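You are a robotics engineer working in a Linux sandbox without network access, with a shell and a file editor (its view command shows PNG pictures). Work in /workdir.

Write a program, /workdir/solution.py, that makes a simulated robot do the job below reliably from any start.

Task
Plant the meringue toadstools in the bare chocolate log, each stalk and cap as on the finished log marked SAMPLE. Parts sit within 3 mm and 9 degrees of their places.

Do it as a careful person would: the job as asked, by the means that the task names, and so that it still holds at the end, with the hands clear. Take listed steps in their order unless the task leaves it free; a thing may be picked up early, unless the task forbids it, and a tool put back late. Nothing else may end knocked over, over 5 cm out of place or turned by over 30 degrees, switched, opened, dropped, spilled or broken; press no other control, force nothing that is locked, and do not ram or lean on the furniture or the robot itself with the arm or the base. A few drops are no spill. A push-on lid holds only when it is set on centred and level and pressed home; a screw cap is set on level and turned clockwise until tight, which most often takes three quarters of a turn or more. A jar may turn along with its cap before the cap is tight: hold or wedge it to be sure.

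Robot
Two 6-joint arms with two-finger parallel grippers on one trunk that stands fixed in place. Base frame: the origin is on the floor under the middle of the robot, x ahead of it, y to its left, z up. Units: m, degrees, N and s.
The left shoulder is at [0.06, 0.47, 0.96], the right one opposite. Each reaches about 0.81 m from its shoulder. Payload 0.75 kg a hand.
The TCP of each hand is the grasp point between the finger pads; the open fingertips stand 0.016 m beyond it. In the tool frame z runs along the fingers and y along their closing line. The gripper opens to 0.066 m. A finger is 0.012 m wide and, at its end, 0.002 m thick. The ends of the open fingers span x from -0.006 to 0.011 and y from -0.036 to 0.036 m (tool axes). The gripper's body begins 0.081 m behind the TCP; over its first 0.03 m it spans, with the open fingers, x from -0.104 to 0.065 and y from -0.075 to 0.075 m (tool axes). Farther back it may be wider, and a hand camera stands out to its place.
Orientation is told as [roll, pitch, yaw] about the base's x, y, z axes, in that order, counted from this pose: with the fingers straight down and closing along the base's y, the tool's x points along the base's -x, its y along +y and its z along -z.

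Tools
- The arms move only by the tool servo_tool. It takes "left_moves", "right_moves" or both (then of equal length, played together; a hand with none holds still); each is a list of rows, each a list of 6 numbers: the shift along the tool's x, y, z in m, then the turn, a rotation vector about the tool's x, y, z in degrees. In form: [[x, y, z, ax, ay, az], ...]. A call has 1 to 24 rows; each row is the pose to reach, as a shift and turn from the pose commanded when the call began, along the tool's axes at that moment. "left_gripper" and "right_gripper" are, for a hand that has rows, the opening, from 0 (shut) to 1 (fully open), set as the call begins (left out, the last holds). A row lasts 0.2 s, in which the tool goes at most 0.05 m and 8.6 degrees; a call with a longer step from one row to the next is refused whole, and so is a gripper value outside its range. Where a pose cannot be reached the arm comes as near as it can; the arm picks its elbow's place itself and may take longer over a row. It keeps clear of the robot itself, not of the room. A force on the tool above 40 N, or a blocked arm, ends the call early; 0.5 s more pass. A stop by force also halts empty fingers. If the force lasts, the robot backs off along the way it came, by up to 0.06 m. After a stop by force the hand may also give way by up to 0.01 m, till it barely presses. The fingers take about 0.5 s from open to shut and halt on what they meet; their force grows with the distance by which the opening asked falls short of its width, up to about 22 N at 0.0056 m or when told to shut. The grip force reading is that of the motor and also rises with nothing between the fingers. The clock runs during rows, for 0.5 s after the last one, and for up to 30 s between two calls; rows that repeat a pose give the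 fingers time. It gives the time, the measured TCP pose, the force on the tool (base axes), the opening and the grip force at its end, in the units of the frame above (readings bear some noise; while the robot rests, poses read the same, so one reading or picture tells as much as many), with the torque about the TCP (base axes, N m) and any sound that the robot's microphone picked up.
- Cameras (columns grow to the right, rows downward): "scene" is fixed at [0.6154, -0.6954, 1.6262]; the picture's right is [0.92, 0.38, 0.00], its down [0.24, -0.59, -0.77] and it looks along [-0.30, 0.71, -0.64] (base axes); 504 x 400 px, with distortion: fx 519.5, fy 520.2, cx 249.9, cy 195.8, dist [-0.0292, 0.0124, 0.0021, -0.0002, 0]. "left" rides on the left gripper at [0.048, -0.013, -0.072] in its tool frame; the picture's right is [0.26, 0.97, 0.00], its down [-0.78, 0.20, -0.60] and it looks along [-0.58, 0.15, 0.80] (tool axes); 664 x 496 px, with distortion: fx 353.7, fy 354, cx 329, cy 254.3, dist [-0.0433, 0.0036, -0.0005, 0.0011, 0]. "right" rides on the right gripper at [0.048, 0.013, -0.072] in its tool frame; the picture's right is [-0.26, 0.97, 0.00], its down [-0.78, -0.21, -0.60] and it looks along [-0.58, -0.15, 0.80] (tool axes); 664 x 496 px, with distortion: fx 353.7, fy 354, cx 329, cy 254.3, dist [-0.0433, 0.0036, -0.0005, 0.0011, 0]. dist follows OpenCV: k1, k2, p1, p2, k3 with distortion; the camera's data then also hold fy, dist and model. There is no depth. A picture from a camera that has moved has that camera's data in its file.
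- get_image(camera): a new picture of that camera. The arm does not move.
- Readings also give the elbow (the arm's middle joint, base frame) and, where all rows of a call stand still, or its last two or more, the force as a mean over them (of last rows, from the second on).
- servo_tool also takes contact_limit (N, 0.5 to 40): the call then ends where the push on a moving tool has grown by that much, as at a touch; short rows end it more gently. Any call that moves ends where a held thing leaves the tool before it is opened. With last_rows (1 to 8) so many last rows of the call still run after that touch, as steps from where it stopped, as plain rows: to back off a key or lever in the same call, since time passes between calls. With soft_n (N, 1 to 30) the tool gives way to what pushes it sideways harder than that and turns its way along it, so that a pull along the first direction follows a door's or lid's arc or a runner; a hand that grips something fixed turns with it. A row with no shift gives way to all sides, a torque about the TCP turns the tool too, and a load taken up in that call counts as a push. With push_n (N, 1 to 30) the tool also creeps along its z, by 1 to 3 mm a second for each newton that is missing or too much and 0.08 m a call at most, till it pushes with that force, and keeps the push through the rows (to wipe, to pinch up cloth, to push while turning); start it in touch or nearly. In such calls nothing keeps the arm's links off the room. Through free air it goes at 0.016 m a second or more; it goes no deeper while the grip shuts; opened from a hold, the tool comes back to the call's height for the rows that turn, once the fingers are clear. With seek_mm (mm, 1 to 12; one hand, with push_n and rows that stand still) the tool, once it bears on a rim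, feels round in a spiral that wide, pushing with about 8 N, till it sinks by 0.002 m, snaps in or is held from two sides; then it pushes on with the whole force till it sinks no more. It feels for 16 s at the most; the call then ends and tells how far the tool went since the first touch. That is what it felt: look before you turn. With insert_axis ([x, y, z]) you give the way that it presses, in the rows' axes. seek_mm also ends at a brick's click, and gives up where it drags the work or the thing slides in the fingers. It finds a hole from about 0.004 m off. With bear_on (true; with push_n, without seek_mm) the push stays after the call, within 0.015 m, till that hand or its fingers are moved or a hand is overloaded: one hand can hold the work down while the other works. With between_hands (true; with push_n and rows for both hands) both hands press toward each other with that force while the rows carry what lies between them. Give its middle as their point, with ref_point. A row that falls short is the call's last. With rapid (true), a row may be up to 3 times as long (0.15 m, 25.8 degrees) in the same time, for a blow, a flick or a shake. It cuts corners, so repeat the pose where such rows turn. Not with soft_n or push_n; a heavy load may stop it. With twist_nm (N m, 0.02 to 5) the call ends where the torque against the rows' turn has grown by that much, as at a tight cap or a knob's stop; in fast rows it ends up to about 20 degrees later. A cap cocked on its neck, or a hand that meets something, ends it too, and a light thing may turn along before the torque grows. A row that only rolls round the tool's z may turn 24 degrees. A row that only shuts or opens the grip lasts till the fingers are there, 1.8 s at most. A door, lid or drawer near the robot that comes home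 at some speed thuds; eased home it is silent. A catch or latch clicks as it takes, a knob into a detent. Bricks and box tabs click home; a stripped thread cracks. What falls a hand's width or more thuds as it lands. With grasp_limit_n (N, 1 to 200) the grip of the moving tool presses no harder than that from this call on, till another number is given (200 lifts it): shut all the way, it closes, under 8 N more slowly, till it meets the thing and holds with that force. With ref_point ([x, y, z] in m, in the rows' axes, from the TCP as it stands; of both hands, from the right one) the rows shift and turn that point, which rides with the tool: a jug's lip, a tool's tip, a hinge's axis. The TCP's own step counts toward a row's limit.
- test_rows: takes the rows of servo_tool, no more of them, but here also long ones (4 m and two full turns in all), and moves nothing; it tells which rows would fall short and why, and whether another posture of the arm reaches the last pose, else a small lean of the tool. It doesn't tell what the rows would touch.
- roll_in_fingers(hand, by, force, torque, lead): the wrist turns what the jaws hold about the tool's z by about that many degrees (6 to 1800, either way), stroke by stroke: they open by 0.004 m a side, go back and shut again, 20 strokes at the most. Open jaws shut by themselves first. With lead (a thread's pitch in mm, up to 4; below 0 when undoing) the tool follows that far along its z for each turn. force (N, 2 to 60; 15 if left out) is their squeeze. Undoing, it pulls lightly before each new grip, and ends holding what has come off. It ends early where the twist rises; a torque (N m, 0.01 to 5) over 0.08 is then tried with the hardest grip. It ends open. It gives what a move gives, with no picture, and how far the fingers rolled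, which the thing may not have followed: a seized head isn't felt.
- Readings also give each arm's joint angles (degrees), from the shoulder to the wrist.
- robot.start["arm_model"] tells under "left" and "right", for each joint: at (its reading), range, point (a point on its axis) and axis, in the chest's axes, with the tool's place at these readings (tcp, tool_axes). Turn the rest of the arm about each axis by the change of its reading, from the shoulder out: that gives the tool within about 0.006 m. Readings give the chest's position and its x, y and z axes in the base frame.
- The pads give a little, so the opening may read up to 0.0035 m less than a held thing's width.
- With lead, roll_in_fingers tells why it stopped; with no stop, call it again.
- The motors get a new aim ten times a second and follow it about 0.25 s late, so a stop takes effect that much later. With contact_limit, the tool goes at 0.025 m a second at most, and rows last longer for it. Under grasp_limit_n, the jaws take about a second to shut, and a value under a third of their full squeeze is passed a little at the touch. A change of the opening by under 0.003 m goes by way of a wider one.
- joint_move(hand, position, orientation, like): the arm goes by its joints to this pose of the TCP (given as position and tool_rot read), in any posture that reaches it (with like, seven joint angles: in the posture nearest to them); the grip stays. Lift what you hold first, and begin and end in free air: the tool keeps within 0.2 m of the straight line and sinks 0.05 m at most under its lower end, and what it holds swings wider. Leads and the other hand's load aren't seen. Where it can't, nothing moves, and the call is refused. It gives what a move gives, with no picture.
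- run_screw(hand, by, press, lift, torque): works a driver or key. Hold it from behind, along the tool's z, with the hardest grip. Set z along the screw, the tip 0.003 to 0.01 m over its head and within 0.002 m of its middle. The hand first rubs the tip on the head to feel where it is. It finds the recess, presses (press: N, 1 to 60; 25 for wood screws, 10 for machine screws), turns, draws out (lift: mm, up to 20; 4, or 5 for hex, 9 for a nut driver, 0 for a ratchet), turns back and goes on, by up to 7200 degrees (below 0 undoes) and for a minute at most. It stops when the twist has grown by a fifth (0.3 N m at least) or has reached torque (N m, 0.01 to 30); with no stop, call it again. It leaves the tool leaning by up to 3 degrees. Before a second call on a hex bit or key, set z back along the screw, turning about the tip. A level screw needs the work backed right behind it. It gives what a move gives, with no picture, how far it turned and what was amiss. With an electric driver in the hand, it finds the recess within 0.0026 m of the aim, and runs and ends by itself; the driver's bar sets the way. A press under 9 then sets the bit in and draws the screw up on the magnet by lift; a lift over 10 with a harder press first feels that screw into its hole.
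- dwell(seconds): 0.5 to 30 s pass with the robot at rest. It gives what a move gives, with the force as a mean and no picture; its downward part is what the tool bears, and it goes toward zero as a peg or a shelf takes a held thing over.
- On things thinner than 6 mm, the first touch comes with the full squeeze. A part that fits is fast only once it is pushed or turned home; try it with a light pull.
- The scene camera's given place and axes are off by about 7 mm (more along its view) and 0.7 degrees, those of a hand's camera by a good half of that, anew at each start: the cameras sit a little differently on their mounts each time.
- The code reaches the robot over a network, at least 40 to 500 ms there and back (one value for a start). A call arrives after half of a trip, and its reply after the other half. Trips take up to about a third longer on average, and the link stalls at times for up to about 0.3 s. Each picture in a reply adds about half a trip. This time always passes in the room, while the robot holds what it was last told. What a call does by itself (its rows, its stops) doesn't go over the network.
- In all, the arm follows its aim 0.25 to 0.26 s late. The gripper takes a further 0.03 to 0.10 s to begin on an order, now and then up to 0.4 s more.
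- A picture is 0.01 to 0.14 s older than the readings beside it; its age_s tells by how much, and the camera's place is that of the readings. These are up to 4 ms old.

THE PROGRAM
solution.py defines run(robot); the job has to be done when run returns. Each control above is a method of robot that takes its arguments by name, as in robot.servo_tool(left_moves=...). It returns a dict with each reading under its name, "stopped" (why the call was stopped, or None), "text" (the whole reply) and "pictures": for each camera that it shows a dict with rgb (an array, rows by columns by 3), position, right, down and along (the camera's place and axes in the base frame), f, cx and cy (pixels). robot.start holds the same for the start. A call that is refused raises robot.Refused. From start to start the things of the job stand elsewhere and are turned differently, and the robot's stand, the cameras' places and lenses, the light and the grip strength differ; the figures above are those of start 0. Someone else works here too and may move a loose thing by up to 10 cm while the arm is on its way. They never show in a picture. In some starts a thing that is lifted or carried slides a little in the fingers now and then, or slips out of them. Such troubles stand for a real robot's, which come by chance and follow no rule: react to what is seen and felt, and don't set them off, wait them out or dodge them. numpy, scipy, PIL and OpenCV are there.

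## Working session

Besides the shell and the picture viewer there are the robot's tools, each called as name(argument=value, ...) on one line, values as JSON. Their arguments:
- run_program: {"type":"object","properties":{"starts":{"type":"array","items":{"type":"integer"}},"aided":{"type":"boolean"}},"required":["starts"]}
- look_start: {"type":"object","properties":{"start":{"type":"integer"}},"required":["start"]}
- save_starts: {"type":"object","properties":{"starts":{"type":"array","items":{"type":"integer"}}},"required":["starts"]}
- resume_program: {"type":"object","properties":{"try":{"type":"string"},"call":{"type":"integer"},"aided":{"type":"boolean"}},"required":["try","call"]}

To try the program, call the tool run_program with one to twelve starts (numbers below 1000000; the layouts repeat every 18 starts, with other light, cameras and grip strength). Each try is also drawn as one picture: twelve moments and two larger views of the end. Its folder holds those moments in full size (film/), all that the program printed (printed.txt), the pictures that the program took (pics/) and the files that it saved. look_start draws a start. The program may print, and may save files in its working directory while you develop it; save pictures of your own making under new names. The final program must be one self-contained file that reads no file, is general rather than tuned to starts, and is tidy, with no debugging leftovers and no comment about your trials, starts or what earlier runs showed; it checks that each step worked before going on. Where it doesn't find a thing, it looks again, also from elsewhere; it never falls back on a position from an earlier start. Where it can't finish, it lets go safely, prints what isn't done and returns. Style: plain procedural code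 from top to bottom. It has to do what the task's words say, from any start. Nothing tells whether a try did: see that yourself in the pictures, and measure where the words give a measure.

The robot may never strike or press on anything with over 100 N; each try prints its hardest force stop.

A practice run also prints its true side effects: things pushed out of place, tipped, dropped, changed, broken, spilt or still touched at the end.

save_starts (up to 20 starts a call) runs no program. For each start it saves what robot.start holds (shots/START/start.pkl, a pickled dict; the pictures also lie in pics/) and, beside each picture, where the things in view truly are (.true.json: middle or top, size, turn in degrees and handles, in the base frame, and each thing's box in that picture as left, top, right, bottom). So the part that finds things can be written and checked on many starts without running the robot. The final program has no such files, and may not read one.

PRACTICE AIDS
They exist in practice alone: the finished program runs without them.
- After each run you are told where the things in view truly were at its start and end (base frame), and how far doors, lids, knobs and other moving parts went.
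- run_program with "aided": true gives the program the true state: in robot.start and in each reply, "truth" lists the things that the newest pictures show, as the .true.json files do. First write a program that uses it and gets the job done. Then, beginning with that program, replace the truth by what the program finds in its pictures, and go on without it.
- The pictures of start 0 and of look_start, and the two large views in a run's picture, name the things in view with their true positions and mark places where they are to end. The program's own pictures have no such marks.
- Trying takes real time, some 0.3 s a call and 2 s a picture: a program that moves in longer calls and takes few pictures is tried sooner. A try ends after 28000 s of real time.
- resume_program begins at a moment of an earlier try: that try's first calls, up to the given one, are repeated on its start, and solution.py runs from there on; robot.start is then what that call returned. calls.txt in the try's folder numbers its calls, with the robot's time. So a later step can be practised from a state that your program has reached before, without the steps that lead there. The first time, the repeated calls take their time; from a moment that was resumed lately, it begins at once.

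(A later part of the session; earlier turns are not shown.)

View /workdir/v/scenes0.png

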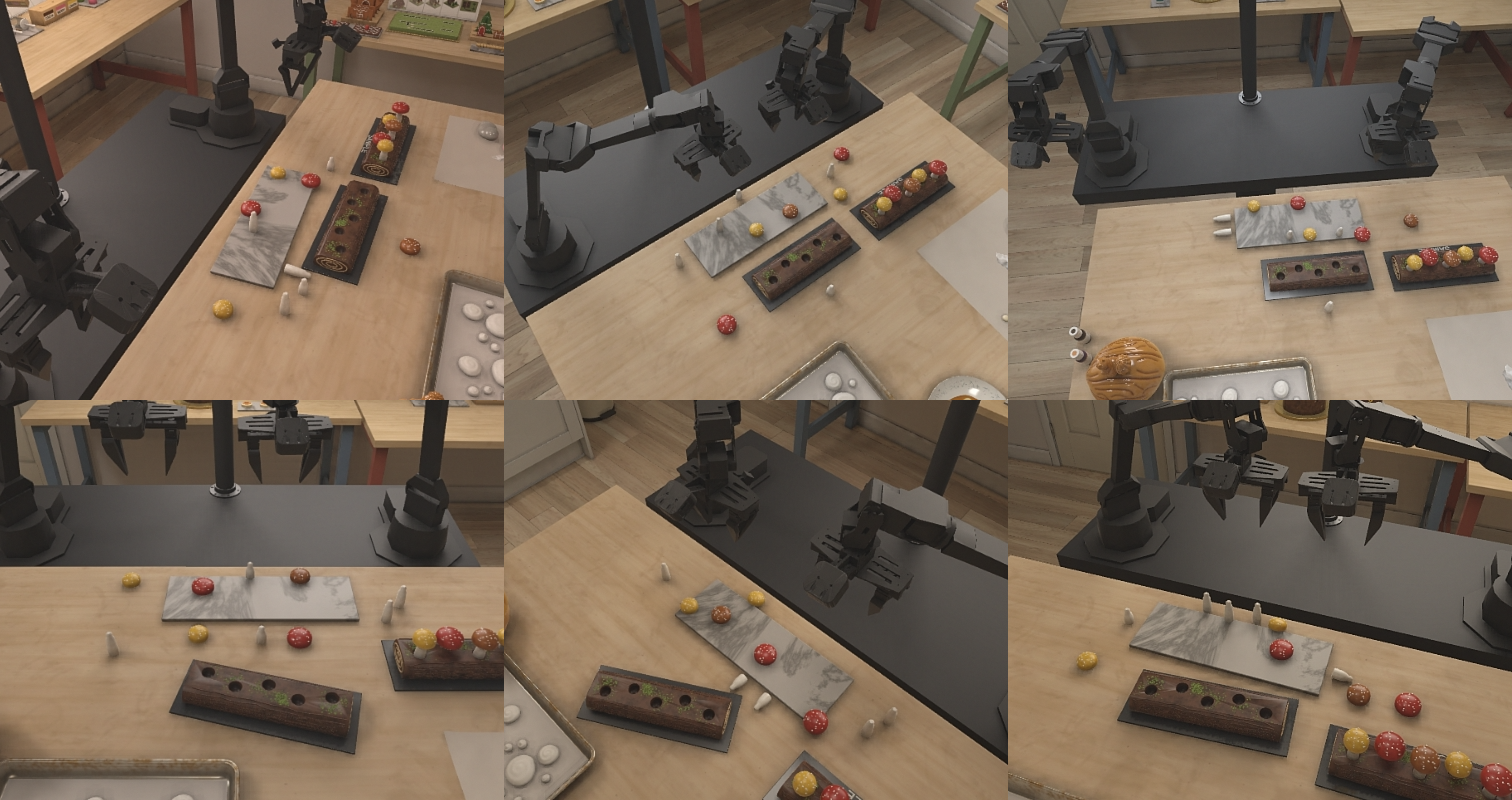

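View /workdir/v/scenes1.png

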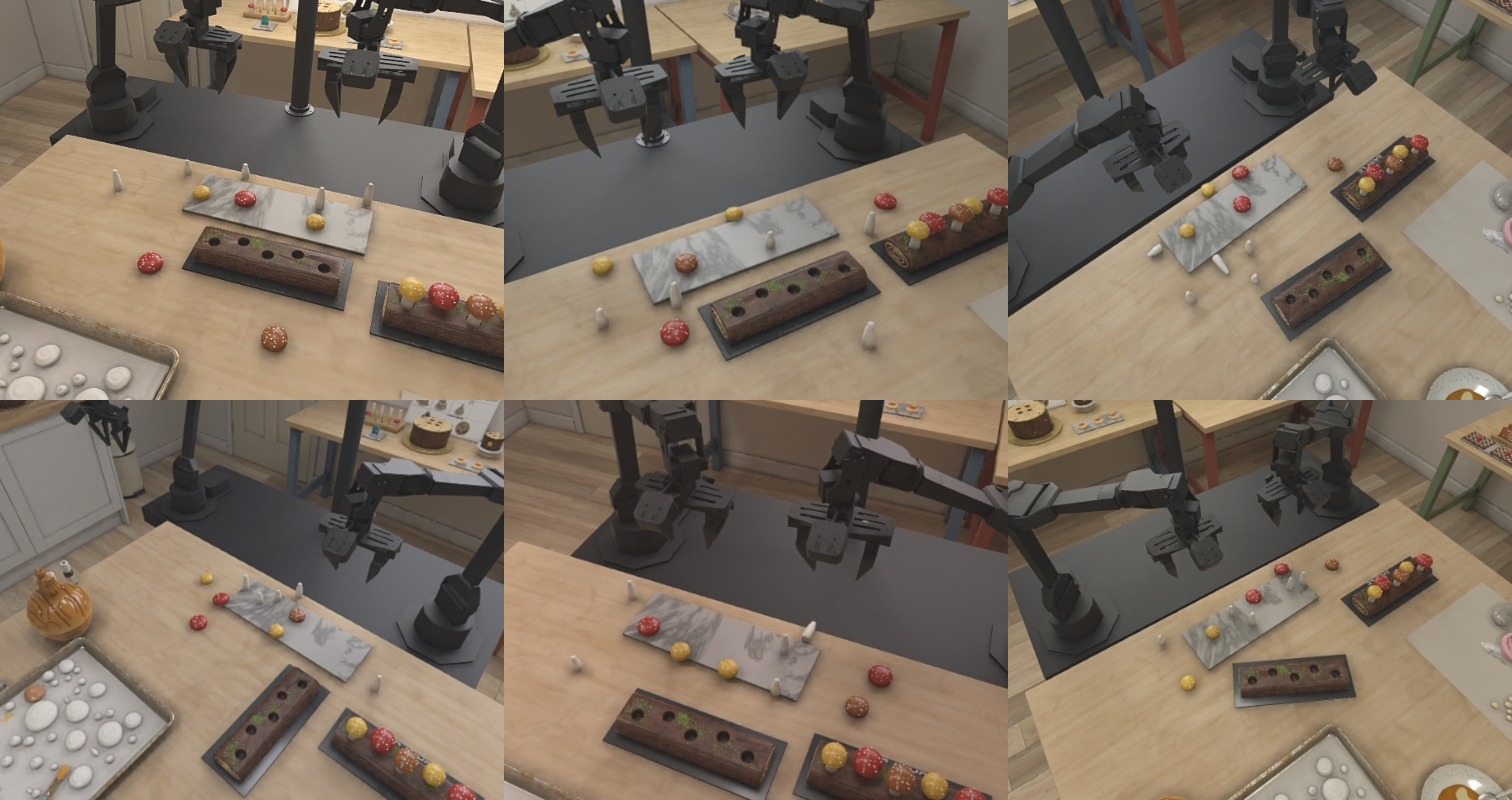

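View /workdir/v/scenes2.png

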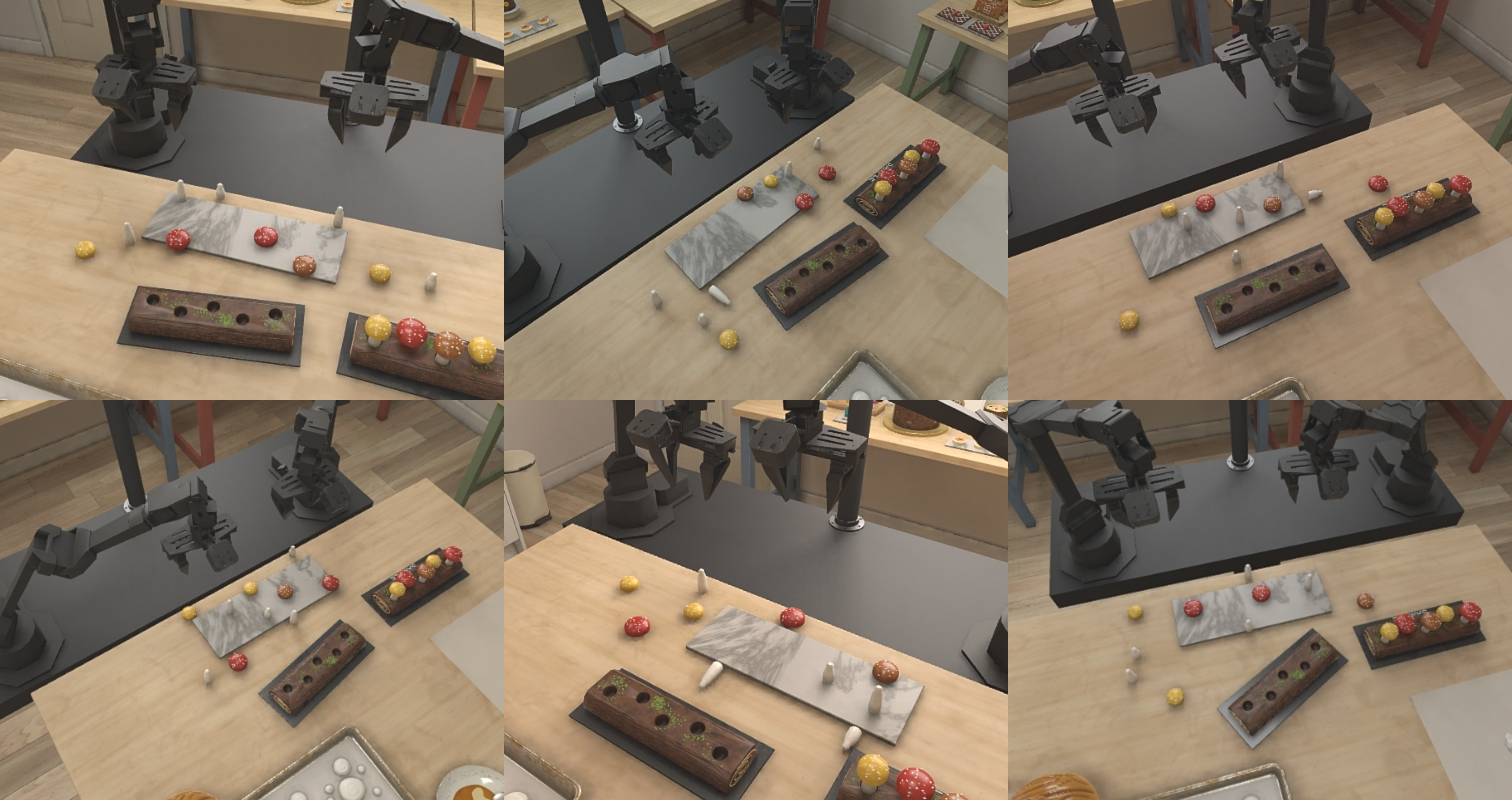

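```bash
cd /workdir; sed -n '119,400p' truths.txt | sed 's/toadstool //; s/True//; s/  */ /g' | grep -v "food\|squirrel" | sed 's/\[0.0[0-9]*, 0.0[0-9]*, 0.0[0-9]*\]//'
```

```text
 marble meringue board [0.335, 0.09, 0.904] [0.36, 0.125, 0.008] -90.0 0 
 red cap [0.339, 0.108, 0.917]  -21.0 0 
 yellow cap [0.251, 0.07, 0.909]  6.0 0 
 brown cap [0.397, 0.367, 0.909]  -10.0 0 
 red cap [0.262, 0.162, 0.915]  -130.0 17 
 yellow cap [0.313, -0.034, 0.917]  -119.0 0 
 bare chocolate log [0.608, 0.132, 0.918] [0.28, 0.11, 0.036] 84.0 0 
 finished log [0.5, 0.44, 0.941] [0.28, 0.11, 0.083] -90.0 0 
 tall stalk [0.428, -0.022, 0.908]  73.0 94 
 short stalk [0.503, 0.014, 0.918]  156.0 0 
 tall stalk [0.439, 0.049, 0.925]  -166.0 0 
 short stalk [0.307, -0.119, 0.909]  179.0 90 
 tall stalk [0.448, -0.118, 0.925]  -151.0 0 
== 9 [0.3037, 0.2885, 1.1229] [0.3004, -0.4701, 1.1585] [0.0001, 0.0, 0.9601] [0.8847 0.5074 1.6599]
 marble meringue board [0.335, 0.19, 0.904] [0.36, 0.125, 0.008] -90.0 0 
 red cap [0.388, -0.005, 0.914]  -36.0 14 
 yellow cap [0.384, 0.172, 0.917]  72.0 0 
 brown cap [0.312, 0.182, 0.917]  -55.0 0 
 red cap [0.479, 0.003, 0.909]  -55.0 0 
 yellow cap [0.354, -0.089, 0.909]  -26.0 0 
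 bare chocolate log [0.573, 0.298, 0.918] [0.28, 0.11, 0.036] -1.0 0 
 finished log [0.5, 0.54, 0.941] [0.28, 0.11, 0.083] -90.0 0 
 tall stalk [0.317, 0.021, 0.933]  82.0 0 
 short stalk [0.295, 0.11, 0.926]  178.0 0 
 tall stalk [0.246, 0.141, 0.925]  -77.0 0 
 short stalk [0.332, 0.079, 0.926]  149.0 0 
 tall stalk [0.368, 0.425, 0.925]  -130.0 0 
== 10 [0.2836, 0.0638, 1.12] [0.3082, -0.175, 1.1216] [-0.0, -0.0, 0.9601] [0.8822 0.1739 1.6618]
 marble meringue board [0.331, -0.123, 0.904] [0.36, 0.125, 0.008] -93.0 0 
 red cap [0.294, 0.174, 0.909]  -18.0 0 
 yellow cap [0.389, -0.08, 0.917]  -21.0 0 
 brown cap [0.373, 0.152, 0.909]  110.0 0 
 red cap [0.356, -0.263, 0.917]  164.0 0 
 yellow cap [0.386, -0.177, 0.917]  -43.0 0 
 bare chocolate log [0.534, -0.074, 0.918] [0.28, 0.11, 0.036] -90.0 0 
 finished log [0.5, 0.24, 0.941] [0.28, 0.11, 0.083] -90.0 0 
 tall stalk [0.292, -0.339, 0.925]  129.0 0 
 short stalk [0.398, 0.015, 0.926]  43.0 0 
 tall stalk [0.311, -0.002, 0.933]  149.0 0 
 short stalk [0.484, -0.338, 0.918]  78.0 0 
 tall stalk [0.243, 0.025, 0.908]  82.0 94 
== 11 [0.28, 0.0767, 1.1212] [0.2942, -0.1979, 1.1224] [0.0001, -0.0004, 0.9598] [ 0.8037 -0.3811 1.7303]
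 marble meringue board [0.356, -0.078, 0.904] [0.36, 0.125, 0.008] -88.0 0 
 red cap [0.312, -0.047, 0.917]  78.0 0 
 yellow cap [0.428, -0.31, 0.909]  -141.0 0 
 brown cap [0.341, 0.21, 0.909]  49.0 0 
 red cap [0.274, 0.075, 0.914]  -38.0 15 
 yellow cap [0.346, -0.195, 0.917]  -30.0 0 
 bare chocolate log [0.558, -0.102, 0.918] [0.28, 0.11, 0.036] -119.0 0 
 finished log [0.5, 0.29, 0.941] [0.28, 0.11, 0.083] -90.0 0 
 tall stalk [0.344, 0.052, 0.933]  -66.0 0 
 short stalk [0.323, -0.125, 0.926]  105.0 0 
 tall stalk [0.38, -0.096, 0.933]  121.0 0 
 short stalk [0.296, -0.313, 0.918]  -24.0 0 
 tall stalk [0.349, 0.092, 0.933]  15.0 0 
== 12 [0.2807, 0.0751, 1.1204] [0.3303, -0.2573, 1.1229] [0.0001, -0.0001, 0.9599] [0.9573 0.097 1.6131]
 marble meringue board [0.335, -0.11, 0.904] [0.36, 0.125, 0.008] -90.0 0 
 red cap [0.39, -0.218, 0.917]  -97.0 0 
 yellow cap [0.456, -0.37, 0.909]  -41.0 0 
 brown cap [0.382, 0.012, 0.917]  134.0 0 
 red cap [0.338, -0.069, 0.917]  42.0 0 
 yellow cap [0.355, 0.138, 0.909]  -173.0 0 
 bare chocolate log [0.529, -0.099, 0.918] [0.28, 0.11, 0.036] 99.0 0 
 finished log [0.5, 0.24, 0.941] [0.28, 0.11, 0.083] -90.0 0 
 tall stalk [0.286, -0.254, 0.933]  -55.0 0 
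 short stalk [0.356, 0.221, 0.918]  158.0 0 
 tall stalk [0.411, -0.304, 0.925]  176.0 0 
 short stalk [0.25, -0.188, 0.918]  22.0 0 
 tall stalk [0.261, 0.048, 0.925]  52.0 0 
== 13 [0.314, 0.1652, 1.1213] [0.2725, -0.0993, 1.1203] [0.0001, -0.0, 0.9599] [ 0.7373 -0.3542 1.669 ]
 marble meringue board [0.335, -0.01, 0.904] [0.36, 0.125, 0.008] -90.0 0 
 red cap [0.391, 0.123, 0.917]  169.0 0 
 yellow cap [0.514, -0.211, 0.909]  -178.0 0 
 brown cap [0.281, 0.038, 0.917]  -157.0 0 
 red cap [0.364, 0.236, 0.909]  -27.0 0 
 yellow cap [0.295, 0.109, 0.917]  -5.0 0 
 bare chocolate log [0.536, 0.026, 0.918] [0.28, 0.11, 0.036] -97.0 0 
 finished log [0.5, 0.34, 0.941] [0.28, 0.11, 0.083] -90.0 0 
 tall stalk [0.307, 0.156, 0.933]  116.0 0 
 short stalk [0.285, 0.287, 0.918]  -146.0 0 
 tall stalk [0.437, -0.168, 0.908]  98.0 95 
 short stalk [0.454, -0.225, 0.918]  -15.0 0 
 tall stalk [0.362, -0.267, 0.925]  102.0 0 
== 14 [0.2951, 0.1971, 1.1543] [0.2825, -0.0677, 1.1208] [-0.0, 0.0002, 0.96] [ 0.9171 -0.0841 1.6894]
 marble meringue board [0.383, 0.058, 0.904] [0.36, 0.125, 0.008] -87.0 0 
 red cap [0.334, 0.046, 0.917]  73.0 0 
 yellow cap [0.315, -0.032, 0.914]  -82.0 21 
 brown cap [0.401, 0.177, 0.917]  73.0 0 
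 red cap [0.444, 0.423, 0.909]  -174.0 0 
 yellow cap [0.521, -0.176, 0.909]  177.0 0 
 bare chocolate log [0.581, 0.089, 0.918] [0.28, 0.11, 0.036] -90.0 0 
 finished log [0.55, 0.44, 0.941] [0.28, 0.11, 0.083] -90.0 0 
 tall stalk [0.374, -0.008, 0.933]  -8.0 0 
 short stalk [0.41, 0.278, 0.908]  179.0 102 
 tall stalk [0.407, 0.097, 0.933]  138.0 0 
 short stalk [0.487, 0.054, 0.918]  -24.0 0 
 tall stalk [0.331, 0.229, 0.933]  -169.0 0 
== 15 [0.2983, 0.1915, 1.1433] [0.2856, -0.0523, 1.1203] [-0.0, 0.0001, 0.96] [ 0.8959 -0.3465 1.987 ]
 marble meringue board [0.335, 0.09, 0.904] [0.36, 0.125, 0.008] -90.0 0 
 red cap [0.429, -0.059, 0.909]  89.0 0 
 yellow cap [0.28, 0.077, 0.917]  -40.0 0 
 brown cap [0.336, 0.143, 0.917]  55.0 0 
 red cap [0.378, 0.255, 0.917]  -95.0 0 
 yellow cap [0.252, -0.086, 0.909]  -167.0 0 
 bare chocolate log [0.547, 0.082, 0.918] [0.28, 0.11, 0.036] 100.0 0 
 finished log [0.5, 0.44, 0.941] [0.28, 0.11, 0.083] -90.0 0 
 tall stalk [0.411, 0.112, 0.925]  15.0 0 
 short stalk [0.244, 0.234, 0.918]  1.0 0 
 tall stalk [0.305, -0.001, 0.933]  9.0 0 
 short stalk [0.368, 0.068, 0.926]  93.0 0 
 tall stalk [0.427, -0.139, 0.925]  17.0 0 
== 16 [0.2668, 0.1134, 1.1472] [0.2774, -0.0836, 1.1214] [-0.0002, -0.0002, 0.9603] [0.8801 0.4149 1.4999]
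 marble meringue board [0.35, 0.166, 0.904] [0.36, 0.125, 0.008] -90.0 0 
 red cap [0.258, 0.101, 0.909]  134.0 0 
 yellow cap [0.337, -0.054, 0.909]  -6.0 0 
 brown cap [0.3, 0.287, 0.917]  73.0 0 
 red cap [0.42, -0.113, 0.909]  -30.0 0 
 yellow cap [0.338, -0.208, 0.909]  54.0 0 
 bare chocolate log [0.558, 0.071, 0.918] [0.28, 0.11, 0.036] -90.0 0 
 tall stalk [0.446, 0.061, 0.908]  -104.0 94 
 short stalk [0.439, 0.292, 0.909]  -92.0 90 
 tall stalk [0.374, 0.299, 0.933]  171.0 0 
 short stalk [0.357, 0.218, 0.926]  160.0 0 
 tall stalk [0.275, -0.081, 0.925]  141.0 0 
== 17 [0.2871, 0.0462, 1.1206] [0.3089, -0.2825, 1.1656] [-0.0, 0.0001, 0.96] [ 0.9005 -0.2227 1.7511]
 marble meringue board [0.385, -0.11, 0.904] [0.36, 0.125, 0.008] -90.0 0 
 red cap [0.362, -0.244, 0.917]  112.0 0 
 yellow cap [0.334, -0.377, 0.909]  152.0 0 
 brown cap [0.441, 0.154, 0.909]  -95.0 0 
 red cap [0.362, -0.081, 0.917]  71.0 0 
 yellow cap [0.56, -0.316, 0.909]  -138.0 0 
 bare chocolate log [0.588, -0.09, 0.918] [0.28, 0.11, 0.036] 117.0 0 
 finished log [0.55, 0.24, 0.941] [0.28, 0.11, 0.083] -90.0 0 
 tall stalk [0.498, -0.398, 0.925]  -41.0 0 
 short stalk [0.444, -0.132, 0.926]  98.0 0 
 tall stalk [0.37, 0.033, 0.933]  -140.0 0 
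 short stalk [0.444, -0.384, 0.918]  -113.0 0 
 tall stalk [0.3, -0.098, 0.925]  -149.0 0 
```

look_start(start=3)

```text
t: 0.0
left_position: [0.2637, 0.1212, 1.1215]
left_tool_rot: [0.6, 0.4, -0.1]
left_contact_force: [-0.2, 0.0, -0.9]
left_ft_torque: [0.0, -0.01, 0.0]
left_grip_width: 0.0662
left_finger_force: 0.0
left_joint angles: [59.7, 11.3, 0.0, 63.5, 0.0, 106.0, 59.6]
left_elbow: [0.1197, 0.3695, 1.2445]
right_position: [0.2703, -0.1052, 1.1437]
right_tool_rot: [-0.5, 0.4, 0.1]
right_contact_force: [1.0, 0.2, 0.6]
right_ft_torque: [0.03, 0.04, -0.01]
right_grip_width: 0.0659
right_finger_force: 0.1
right_joint angles: [60.0, 17.3, 0.0, 50.2, 0.1, 113.2, 59.9]
right_elbow: [0.1329, -0.3425, 1.2273]
chest position: [0.0001, 0.0001, 0.96]
chest axes: [[1.0, 0.0, 0.0], [0.0, 1.0, 0.0], [0.0, 0.0, 1.0]]
pictures: runs/002_start3/pics/000_scene.png, runs/002_start3/pics/000_right.png, runs/002_start3/pics/000_left.png
```

View /workdir/runs/002_start3/pics/000_scene.png

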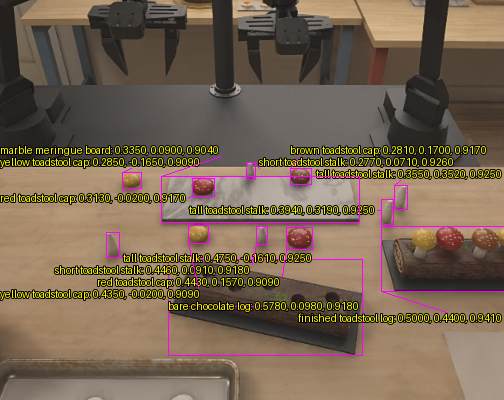

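```bash
cd /workdir; ls -R runs | head -30; python3 -c "
from PIL import Image
im=Image.open('shots/3/pics/000_scene.png').crop((60,150,504,380)); im.resize((im.width*3,im.height*3),Image.LANCZOS).save('v/a.png')
"
```

```text
runs:
002_start3

runs/002_start3:
pics

runs/002_start3/pics:
000_left.json
000_left.png
000_right.json
000_right.png
000_scene.json
000_scene.png
```

View /workdir/v/a.png

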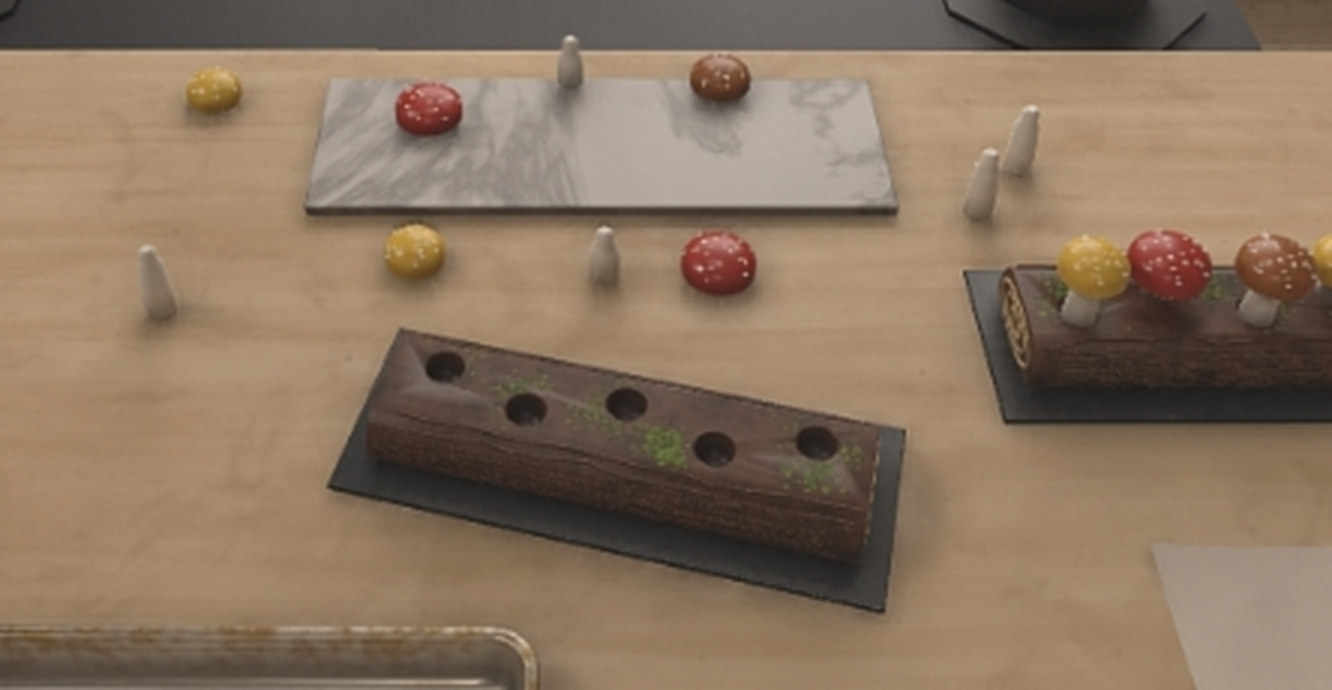

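```bash
cd /workdir; cat > lib0.py <<'EOF'
import numpy as np, pickle, time, os
from scipy.spatial.transform import Rotation as Rot
R0=np.diag([-1.,1.,-1.])
LOG=[]
S={}
def rpy(r,p,y): return Rot.from_euler('xyz',[r,p,y],degrees=True).as_matrix()@R0
def pose(h):
    r=S['last']; return np.array(r[h+'_position']), rpy(*r[h+'_tool_rot'])
def rec(name,r,**kw):
    if 'left_position' in r: S['last']=r
    LOG.append((name,kw,r)); return r
def init(robot):
    S['robot']=robot; rec('start',robot.start)
def servo(**kw):
    return rec('servo',S['robot'].servo_tool(**kw),**kw)
def move(h,p,R,grip=None,step=0.03,ang=6,hold=1,**kw):
    p0,Rc=pose(h)
    d=Rc.T@(np.array(p)-p0); w=Rot.from_matrix(Rc.T@R).as_rotvec(degrees=True)
    n=int(max(1,np.ceil(np.linalg.norm(d)/step),np.ceil(np.linalg.norm(w)/ang)))
    n=min(n,24-hold)
    rows=[[float(x) for x in np.r_[d,w]*(i+1)/n] for i in range(n)]
    rows+= [rows[-1]]*hold
    a={h+'_moves':rows}
    if grip is not None: a[h+'_gripper']=grip
    return servo(**a,**kw)
def goto(h,p,R,n=2,**kw):
    for i in range(n):
        r=move(h,p,R,**kw)
        q,Q=pose(h)
        print('goto',np.round(p,4),'err',np.round((q-p)*1000,1),np.round(Rot.from_matrix(Q@R.T).as_rotvec(degrees=True),1),r['stopped'],r[h+'_contact_force'],list(r['pictures']))
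    return r
def look(c):
    return rec('look',S['robot'].get_image(camera=c),camera=c)
def save(): pickle.dump(LOG,open('log.pkl','wb'))
EOF
cat lib0.py > solution.py; cat >> solution.py <<'EOF'
def run(robot):
    init(robot)
    print(os.getcwd(), os.listdir('.'), os.path.exists('/workdir/lib0.py'), os.cpu_count())
    print([k for k in dir(robot) if not k.startswith('_')])
    try:
        h='left'
        r=goto(h,[0.47,0.44,1.10],rpy(0,0,0)); print(r['text'])
        r=look(h); print(r['text']); print(r.keys())
        goto(h,[0.46,0.44,1.04],rpy(0,25,0)); look(h)
        goto(h,[0.40,0.44,1.02],rpy(0,-20,0)); look(h)
        goto(h,[0.45,0.2,1.10],rpy(0,0,0))
        goto(h,[0.49,0.11,1.06],rpy(0,30,0)); look(h)
        goto(h,[0.48,0.11,1.0],rpy(0,0,0)); look(h)
        goto(h,[0.48,0.11,0.97],rpy(0,0,0)); look(h)
        goto(h,[0.40,0.2,1.05],rpy(0,0,0))
        goto(h,[0.385,0.30,0.98],rpy(0,0,0)); look(h)
        goto(h,[0.36,0.222,0.98],rpy(0,0,0)); look(h)
        goto(h,[0.36,0.222,1.1],rpy(0,0,0),n=1)
    finally: save()
EOF
```

```text
(no output)
```

run_program(starts=[0], aided=true)

```text
start 0: the program ran to its end; ended at 36 s after 29 calls; force stops 0; side effects: none; picture: runs/003_start0/film.png
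truly, at the start (base frame, m): bare chocolate log middle [0.49, 0.11, 0.918], turned -90.0 degrees; tall toadstool stalk middle [0.442, -0.139, 0.925], turned 86.0 degrees; red toadstool cap middle [0.372, 0.222, 0.917], turned -54.0 degrees; short toadstool stalk middle [0.397, 0.3, 0.918], turned -73.0 degrees; yellow toadstool cap middle [0.343, -0.181, 0.909], turned 54.0 degrees; tall toadstool stalk middle [0.314, 0.023, 0.933], turned -62.0 degrees; brown toadstool cap middle [0.617, 0.106, 0.909], turned -134.0 degrees; short toadstool stalk middle [0.458, -0.084, 0.918], turned 35.0 degrees; red toadstool cap middle [0.285, 0.078, 0.917], turned -123.0 degrees; tall toadstool stalk middle [0.435, -0.048, 0.908], turned 98.0 degrees; yellow toadstool cap middle [0.293, 0.219, 0.917], turned 70.0 degrees; marble meringue board middle [0.331, 0.074, 0.904], turned -86.0 degrees; finished toadstool log middle [0.5, 0.44, 0.941], turned -90.0 degrees; brown food colour cap middle [0.596, -0.463, 0.965], turned -90.0 degrees; brown food colour bottle middle [0.596, -0.463, 0.932], turned -90.0 degrees; squirrel lid middle [0.688, -0.344, 1.018], turned -90.0 degrees
truly, at the end (base frame, m): bare chocolate log middle [0.49, 0.11, 0.918], turned -90.0 degrees; tall toadstool stalk middle [0.442, -0.139, 0.925], turned 86.0 degrees; red toadstool cap middle [0.372, 0.222, 0.917], turned -54.0 degrees; short toadstool stalk middle [0.397, 0.3, 0.918], turned -73.0 degrees; yellow toadstool cap middle [0.343, -0.181, 0.909], turned 54.0 degrees; tall toadstool stalk middle [0.314, 0.023, 0.933], turned -62.0 degrees; brown toadstool cap middle [0.617, 0.106, 0.909], turned -134.0 degrees; short toadstool stalk middle [0.458, -0.084, 0.918], turned 35.0 degrees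; red toadstool cap middle [0.285, 0.078, 0.917], turned -123.0 degrees; tall toadstool stalk middle [0.435, -0.048, 0.908], turned 98.0 degrees; yellow toadstool cap middle [0.293, 0.219, 0.917], turned 70.0 degrees; marble meringue board middle [0.331, 0.074, 0.904], turned -86.0 degrees; finished toadstool log middle [0.5, 0.44, 0.941], turned -90.0 degrees; brown food colour cap middle [0.596, -0.463, 0.965], turned -90.0 degrees; brown food colour bottle middle [0.596, -0.463, 0.932], turned -90.0 degrees; squirrel lid middle [0.688, -0.344, 1.018], turned -90.0 degrees
. ] None [-6.7, 1.5, -3.3] []
t: 3.7
left_position: [0.4685, 0.4407, 1.0994]
left_tool_rot: [-0.3, 0.2, 0.0]
left_contact_force: [-6.7, 1.5, -3.3]
left_ft_torque: [-0.01, 0.18, -0.04]
left_grip_width: 0.066
left_finger_force: 0.1
left_joint angles: [4.0, 10.9, 0.0, 68.3, 0.3, 101.0, 4.0]
left_elbow: [0.1759, 0.4607, 1.2447]
right_position: [0.3007, -0.4706, 1.1582]
right_tool_rot: [-0.2, 0.4, -0.2]
right_contact_force: [0.6, -0.1, 0.7]
right_ft_torque: [0.06, -0.01, 0.04]
right_grip_width: 0.0659
right_finger_force: 0.0
right_joint angles: [0.0, -19.2, 0.0, 90.7, -0.2, 108.9, 0.1]
right_elbow: [0.0201, -0.4721, 1.26]
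left joints allow a turn about the tool's z of: [170.0, -170.0]
chest position: [0.0001, -0.0001, 0.96]
chest axes: [[1.0, 0.0, 0.0], [0.0, 1.0, 0.0], [0.0, 0.0, 1.0]]
taken
dict_keys(['stopped', 'text', 'taken', 'truth', 'pictures'])
goto [0.46 0.44 1.04] err [ 2.8 -0.7  1.9] [ 0.4 -0.7 -0.3] None [-11.0, 0.8, -4.0] []
goto [0.46 0.44 1.04] err [2.1 0.7 1. ] [-0.2 -0.1  0.3] None [-4.1, 0.0, -0.5] []
goto [0.4  0.44 1.02] err [-0.5 -0.8 -5.3] [ 0.1  1.4 -0.3] None [6.0, 0.1, 0.8] []
goto [0.4  0.44 1.02] err [-0.1 -0.2 -0.5] [-0.   0.2  0.1] None [5.4, -0.8, 0.6] []
goto [0.45 0.2  1.1 ] err [-1.   1.3  6.2] [ 0.2 -1.6  0.2] None [-9.2, 7.4, -7.9] []
goto [0.45 0.2  1.1 ] err [-1.3 -2.   0.2] [ 0.1  0.3 -0.1] None [-9.6, 7.2, -6.8] []
goto [0.49 0.11 1.06] err [-33.7  71.2  33.2] [ -0.1 -24.4  -0.2] None [-4.7, 2.9, -2.6] []
goto [0.49 0.11 1.06] err [-33.6  71.   32. ] [  0.1 -24.1  -0.2] None [-3.9, 1.8, -1.3] []
goto [0.48 0.11 1.  ] err [ 0.7  0.6 -0.8] [-0.2  0.3  0.2] None [0.7, 1.0, 1.9] []
goto [0.48 0.11 1.  ] err [ 0.6 -0.1  0. ] [-0.2  0.3  0.2] None [-2.2, 2.4, 0.0] []
goto [0.48 0.11 0.97] err [  0.   -0.6 -17.5] [ 1.4  1.3 -0. ] None [12.7, -11.0, 5.2] []
goto [0.48 0.11 0.97] err [-0.5 -0.3 -6.7] [ 0.4  0.2 -0. ] None [9.9, -7.8, 1.0] []
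goto [0.4  0.2  1.05] err [-0.5 -3.   6. ] [-0.6 -0.8  0.1] None [8.2, -7.6, 2.6] []
goto [0.4  0.2  1.05] err [0. 2. 2.] [-0.2 -0.1 -0.3] None [8.1, -6.9, 2.9] []
goto [0.385 0.3   0.98 ] err [-1.   2.5  1.7] [-0.1  0.5  0.1] None [6.9, -3.8, 1.0] []
goto [0.385 0.3   0.98 ] err [0.4 2.1 1.2] [-0.3 -0.   0.1] None [6.2, -3.3, 0.5] []
goto [0.36  0.222 0.98 ] err [-1.5 -1.1  6. ] [-0.6 -1.4 -0.3] None [-4.8, 5.8, -1.8] []
goto [0.36  0.222 0.98 ] err [-1.7  0.2  0.4] [ 0.1 -0.4  0. ] None [-6.6, 4.2, -2.6] []
goto [0.36  0.222 1.1  ] err [ 2.5 -1.  -1.2] [0.2 0.1 0.2] None [-6.8, 4.5, -4.6] []
```

View /workdir/runs/003_start0/film.png

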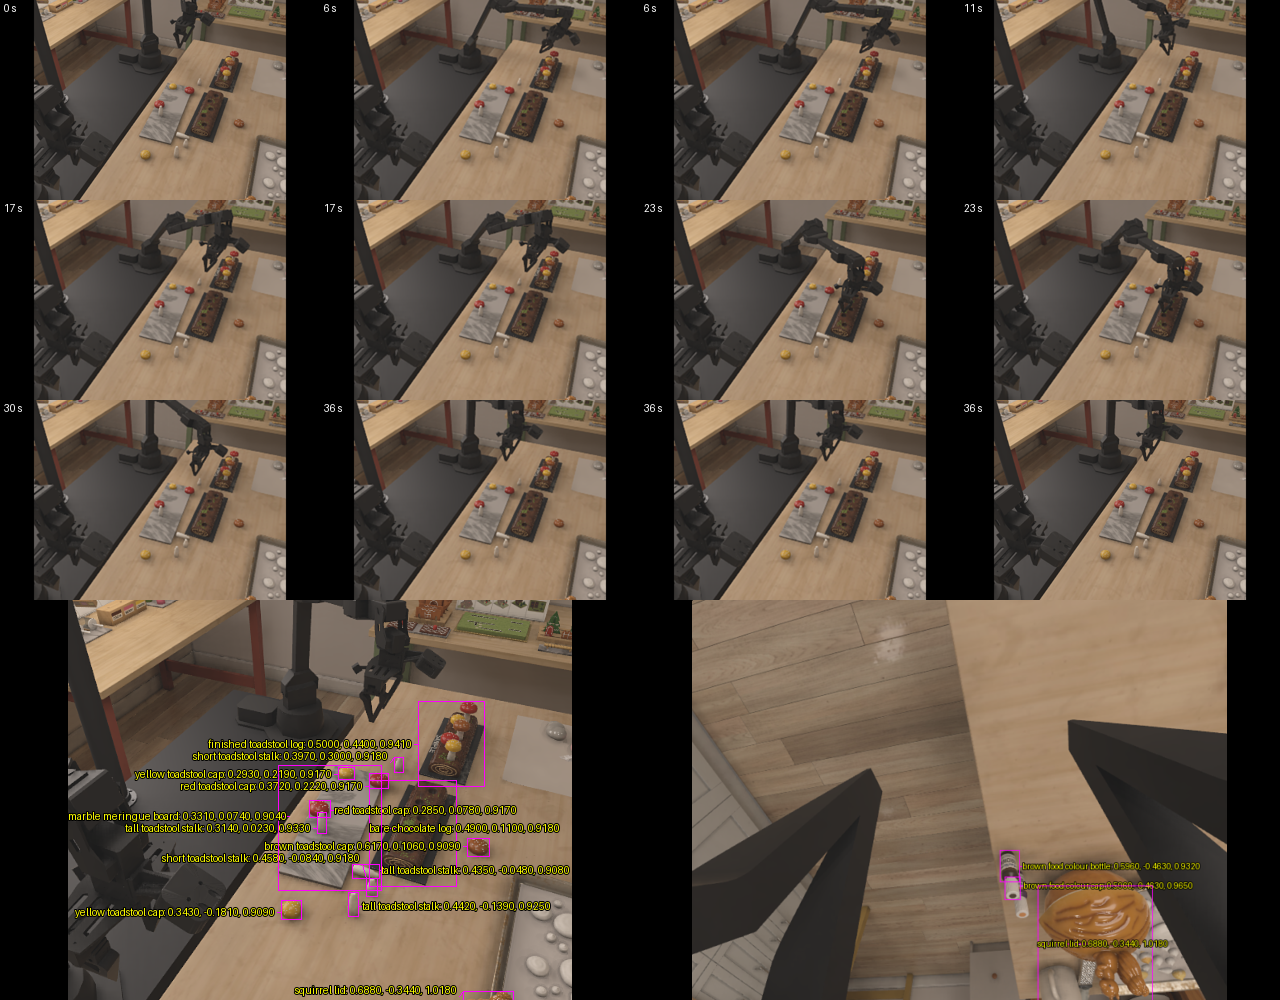

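```bash
cd /workdir; ls runs/003_start0 runs/003_start0/*/; head -5 runs/003_start0/printed.txt; cat runs/003_start0/calls.txt | cut -c1-150 | head
```

```text
runs/003_start0:
calls.txt
film
film.png
log.pkl
pics
printed.txt
solution.py

runs/003_start0/film/:
00_0s.png
01_6s.png
02_6s.png
03_11s.png
04_17s.png
05_17s.png
06_23s.png
07_23s.png
08_30s.png
09_36s.png
10_36s.png
11_36s.png

runs/003_start0/pics/:
000_left.json
000_left.png
000_right.json
000_right.png
000_scene.json
000_scene.png
003_left.json
003_left.png
007_left.json
007_left.png
011_left.json
011_left.png
017_left.json
017_left.png
020_left.json
020_left.png
024_left.json
024_left.png
030_left.json
030_left.png
033_left.json
033_left.png
/workdir/runs/003_start0 ['.link', 'solution.py', 'printed.txt', 'pics'] True 2
['Refused', 'start']
goto [0.47 0.44 1.1 ] err [-1.9  0.6 -0.6] [-0.3  0.3  0. ] None [-8.3, 0.3, -5.1] []
goto [0.47 0.44 1.1 ] err [-1.5  0.7 -0.6] [-0.3  0.2  0. ] None [-6.7, 1.5, -3.3] []
t: 3.7
1 2.5 s servo_tool
2 3.7 s servo_tool
3 4.0 s get_image
4 6.0 s servo_tool
5 7.2 s servo_tool
6 7.5 s get_image
7 10.2 s servo_tool
8 11.3 s servo_tool
9 11.6 s get_image
10 14.5 s servo_tool
```

```bash
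cd /workdir; cat > mont.py <<'EOF'
import sys
from PIL import Image, ImageDraw
def mont(files,out,cols=2,scale=1.0,crop=None):
    ims=[Image.open(f).convert('RGB') if isinstance(f,str) else Image.fromarray(f) for f in files]
    if crop: ims=[i.crop(crop) for i in ims]
    ims=[i.resize((int(i.width*scale),int(i.height*scale)),Image.LANCZOS) for i in ims]
    w=max(i.width for i in ims);h=max(i.height for i in ims)
    W=Image.new('RGB',(w*cols,h*((len(ims)+cols-1)//cols)))
    for k,i in enumerate(ims):
        W.paste(i,((k%cols)*w,(k//cols)*h))
        ImageDraw.Draw(W).text(((k%cols)*w+3,(k//cols)*h+2),files[k].split('/')[-1] if isinstance(files[k],str) else str(k),fill=(0,255,0))
    W.save(out)
if __name__=='__main__':
    mont(sys.argv[4:],sys.argv[1],int(sys.argv[2]),float(sys.argv[3]))
EOF
P=runs/003_start0/pics; python3 mont.py v/a.png 2 1 $P/003_left.png $P/007_left.png $P/011_left.png $P/017_left.png;  python3 mont.py v/b.png 2 1 $P/020_left.png $P/024_left.png $P/030_left.png $P/033_left.png
```

```text
(no output)
```

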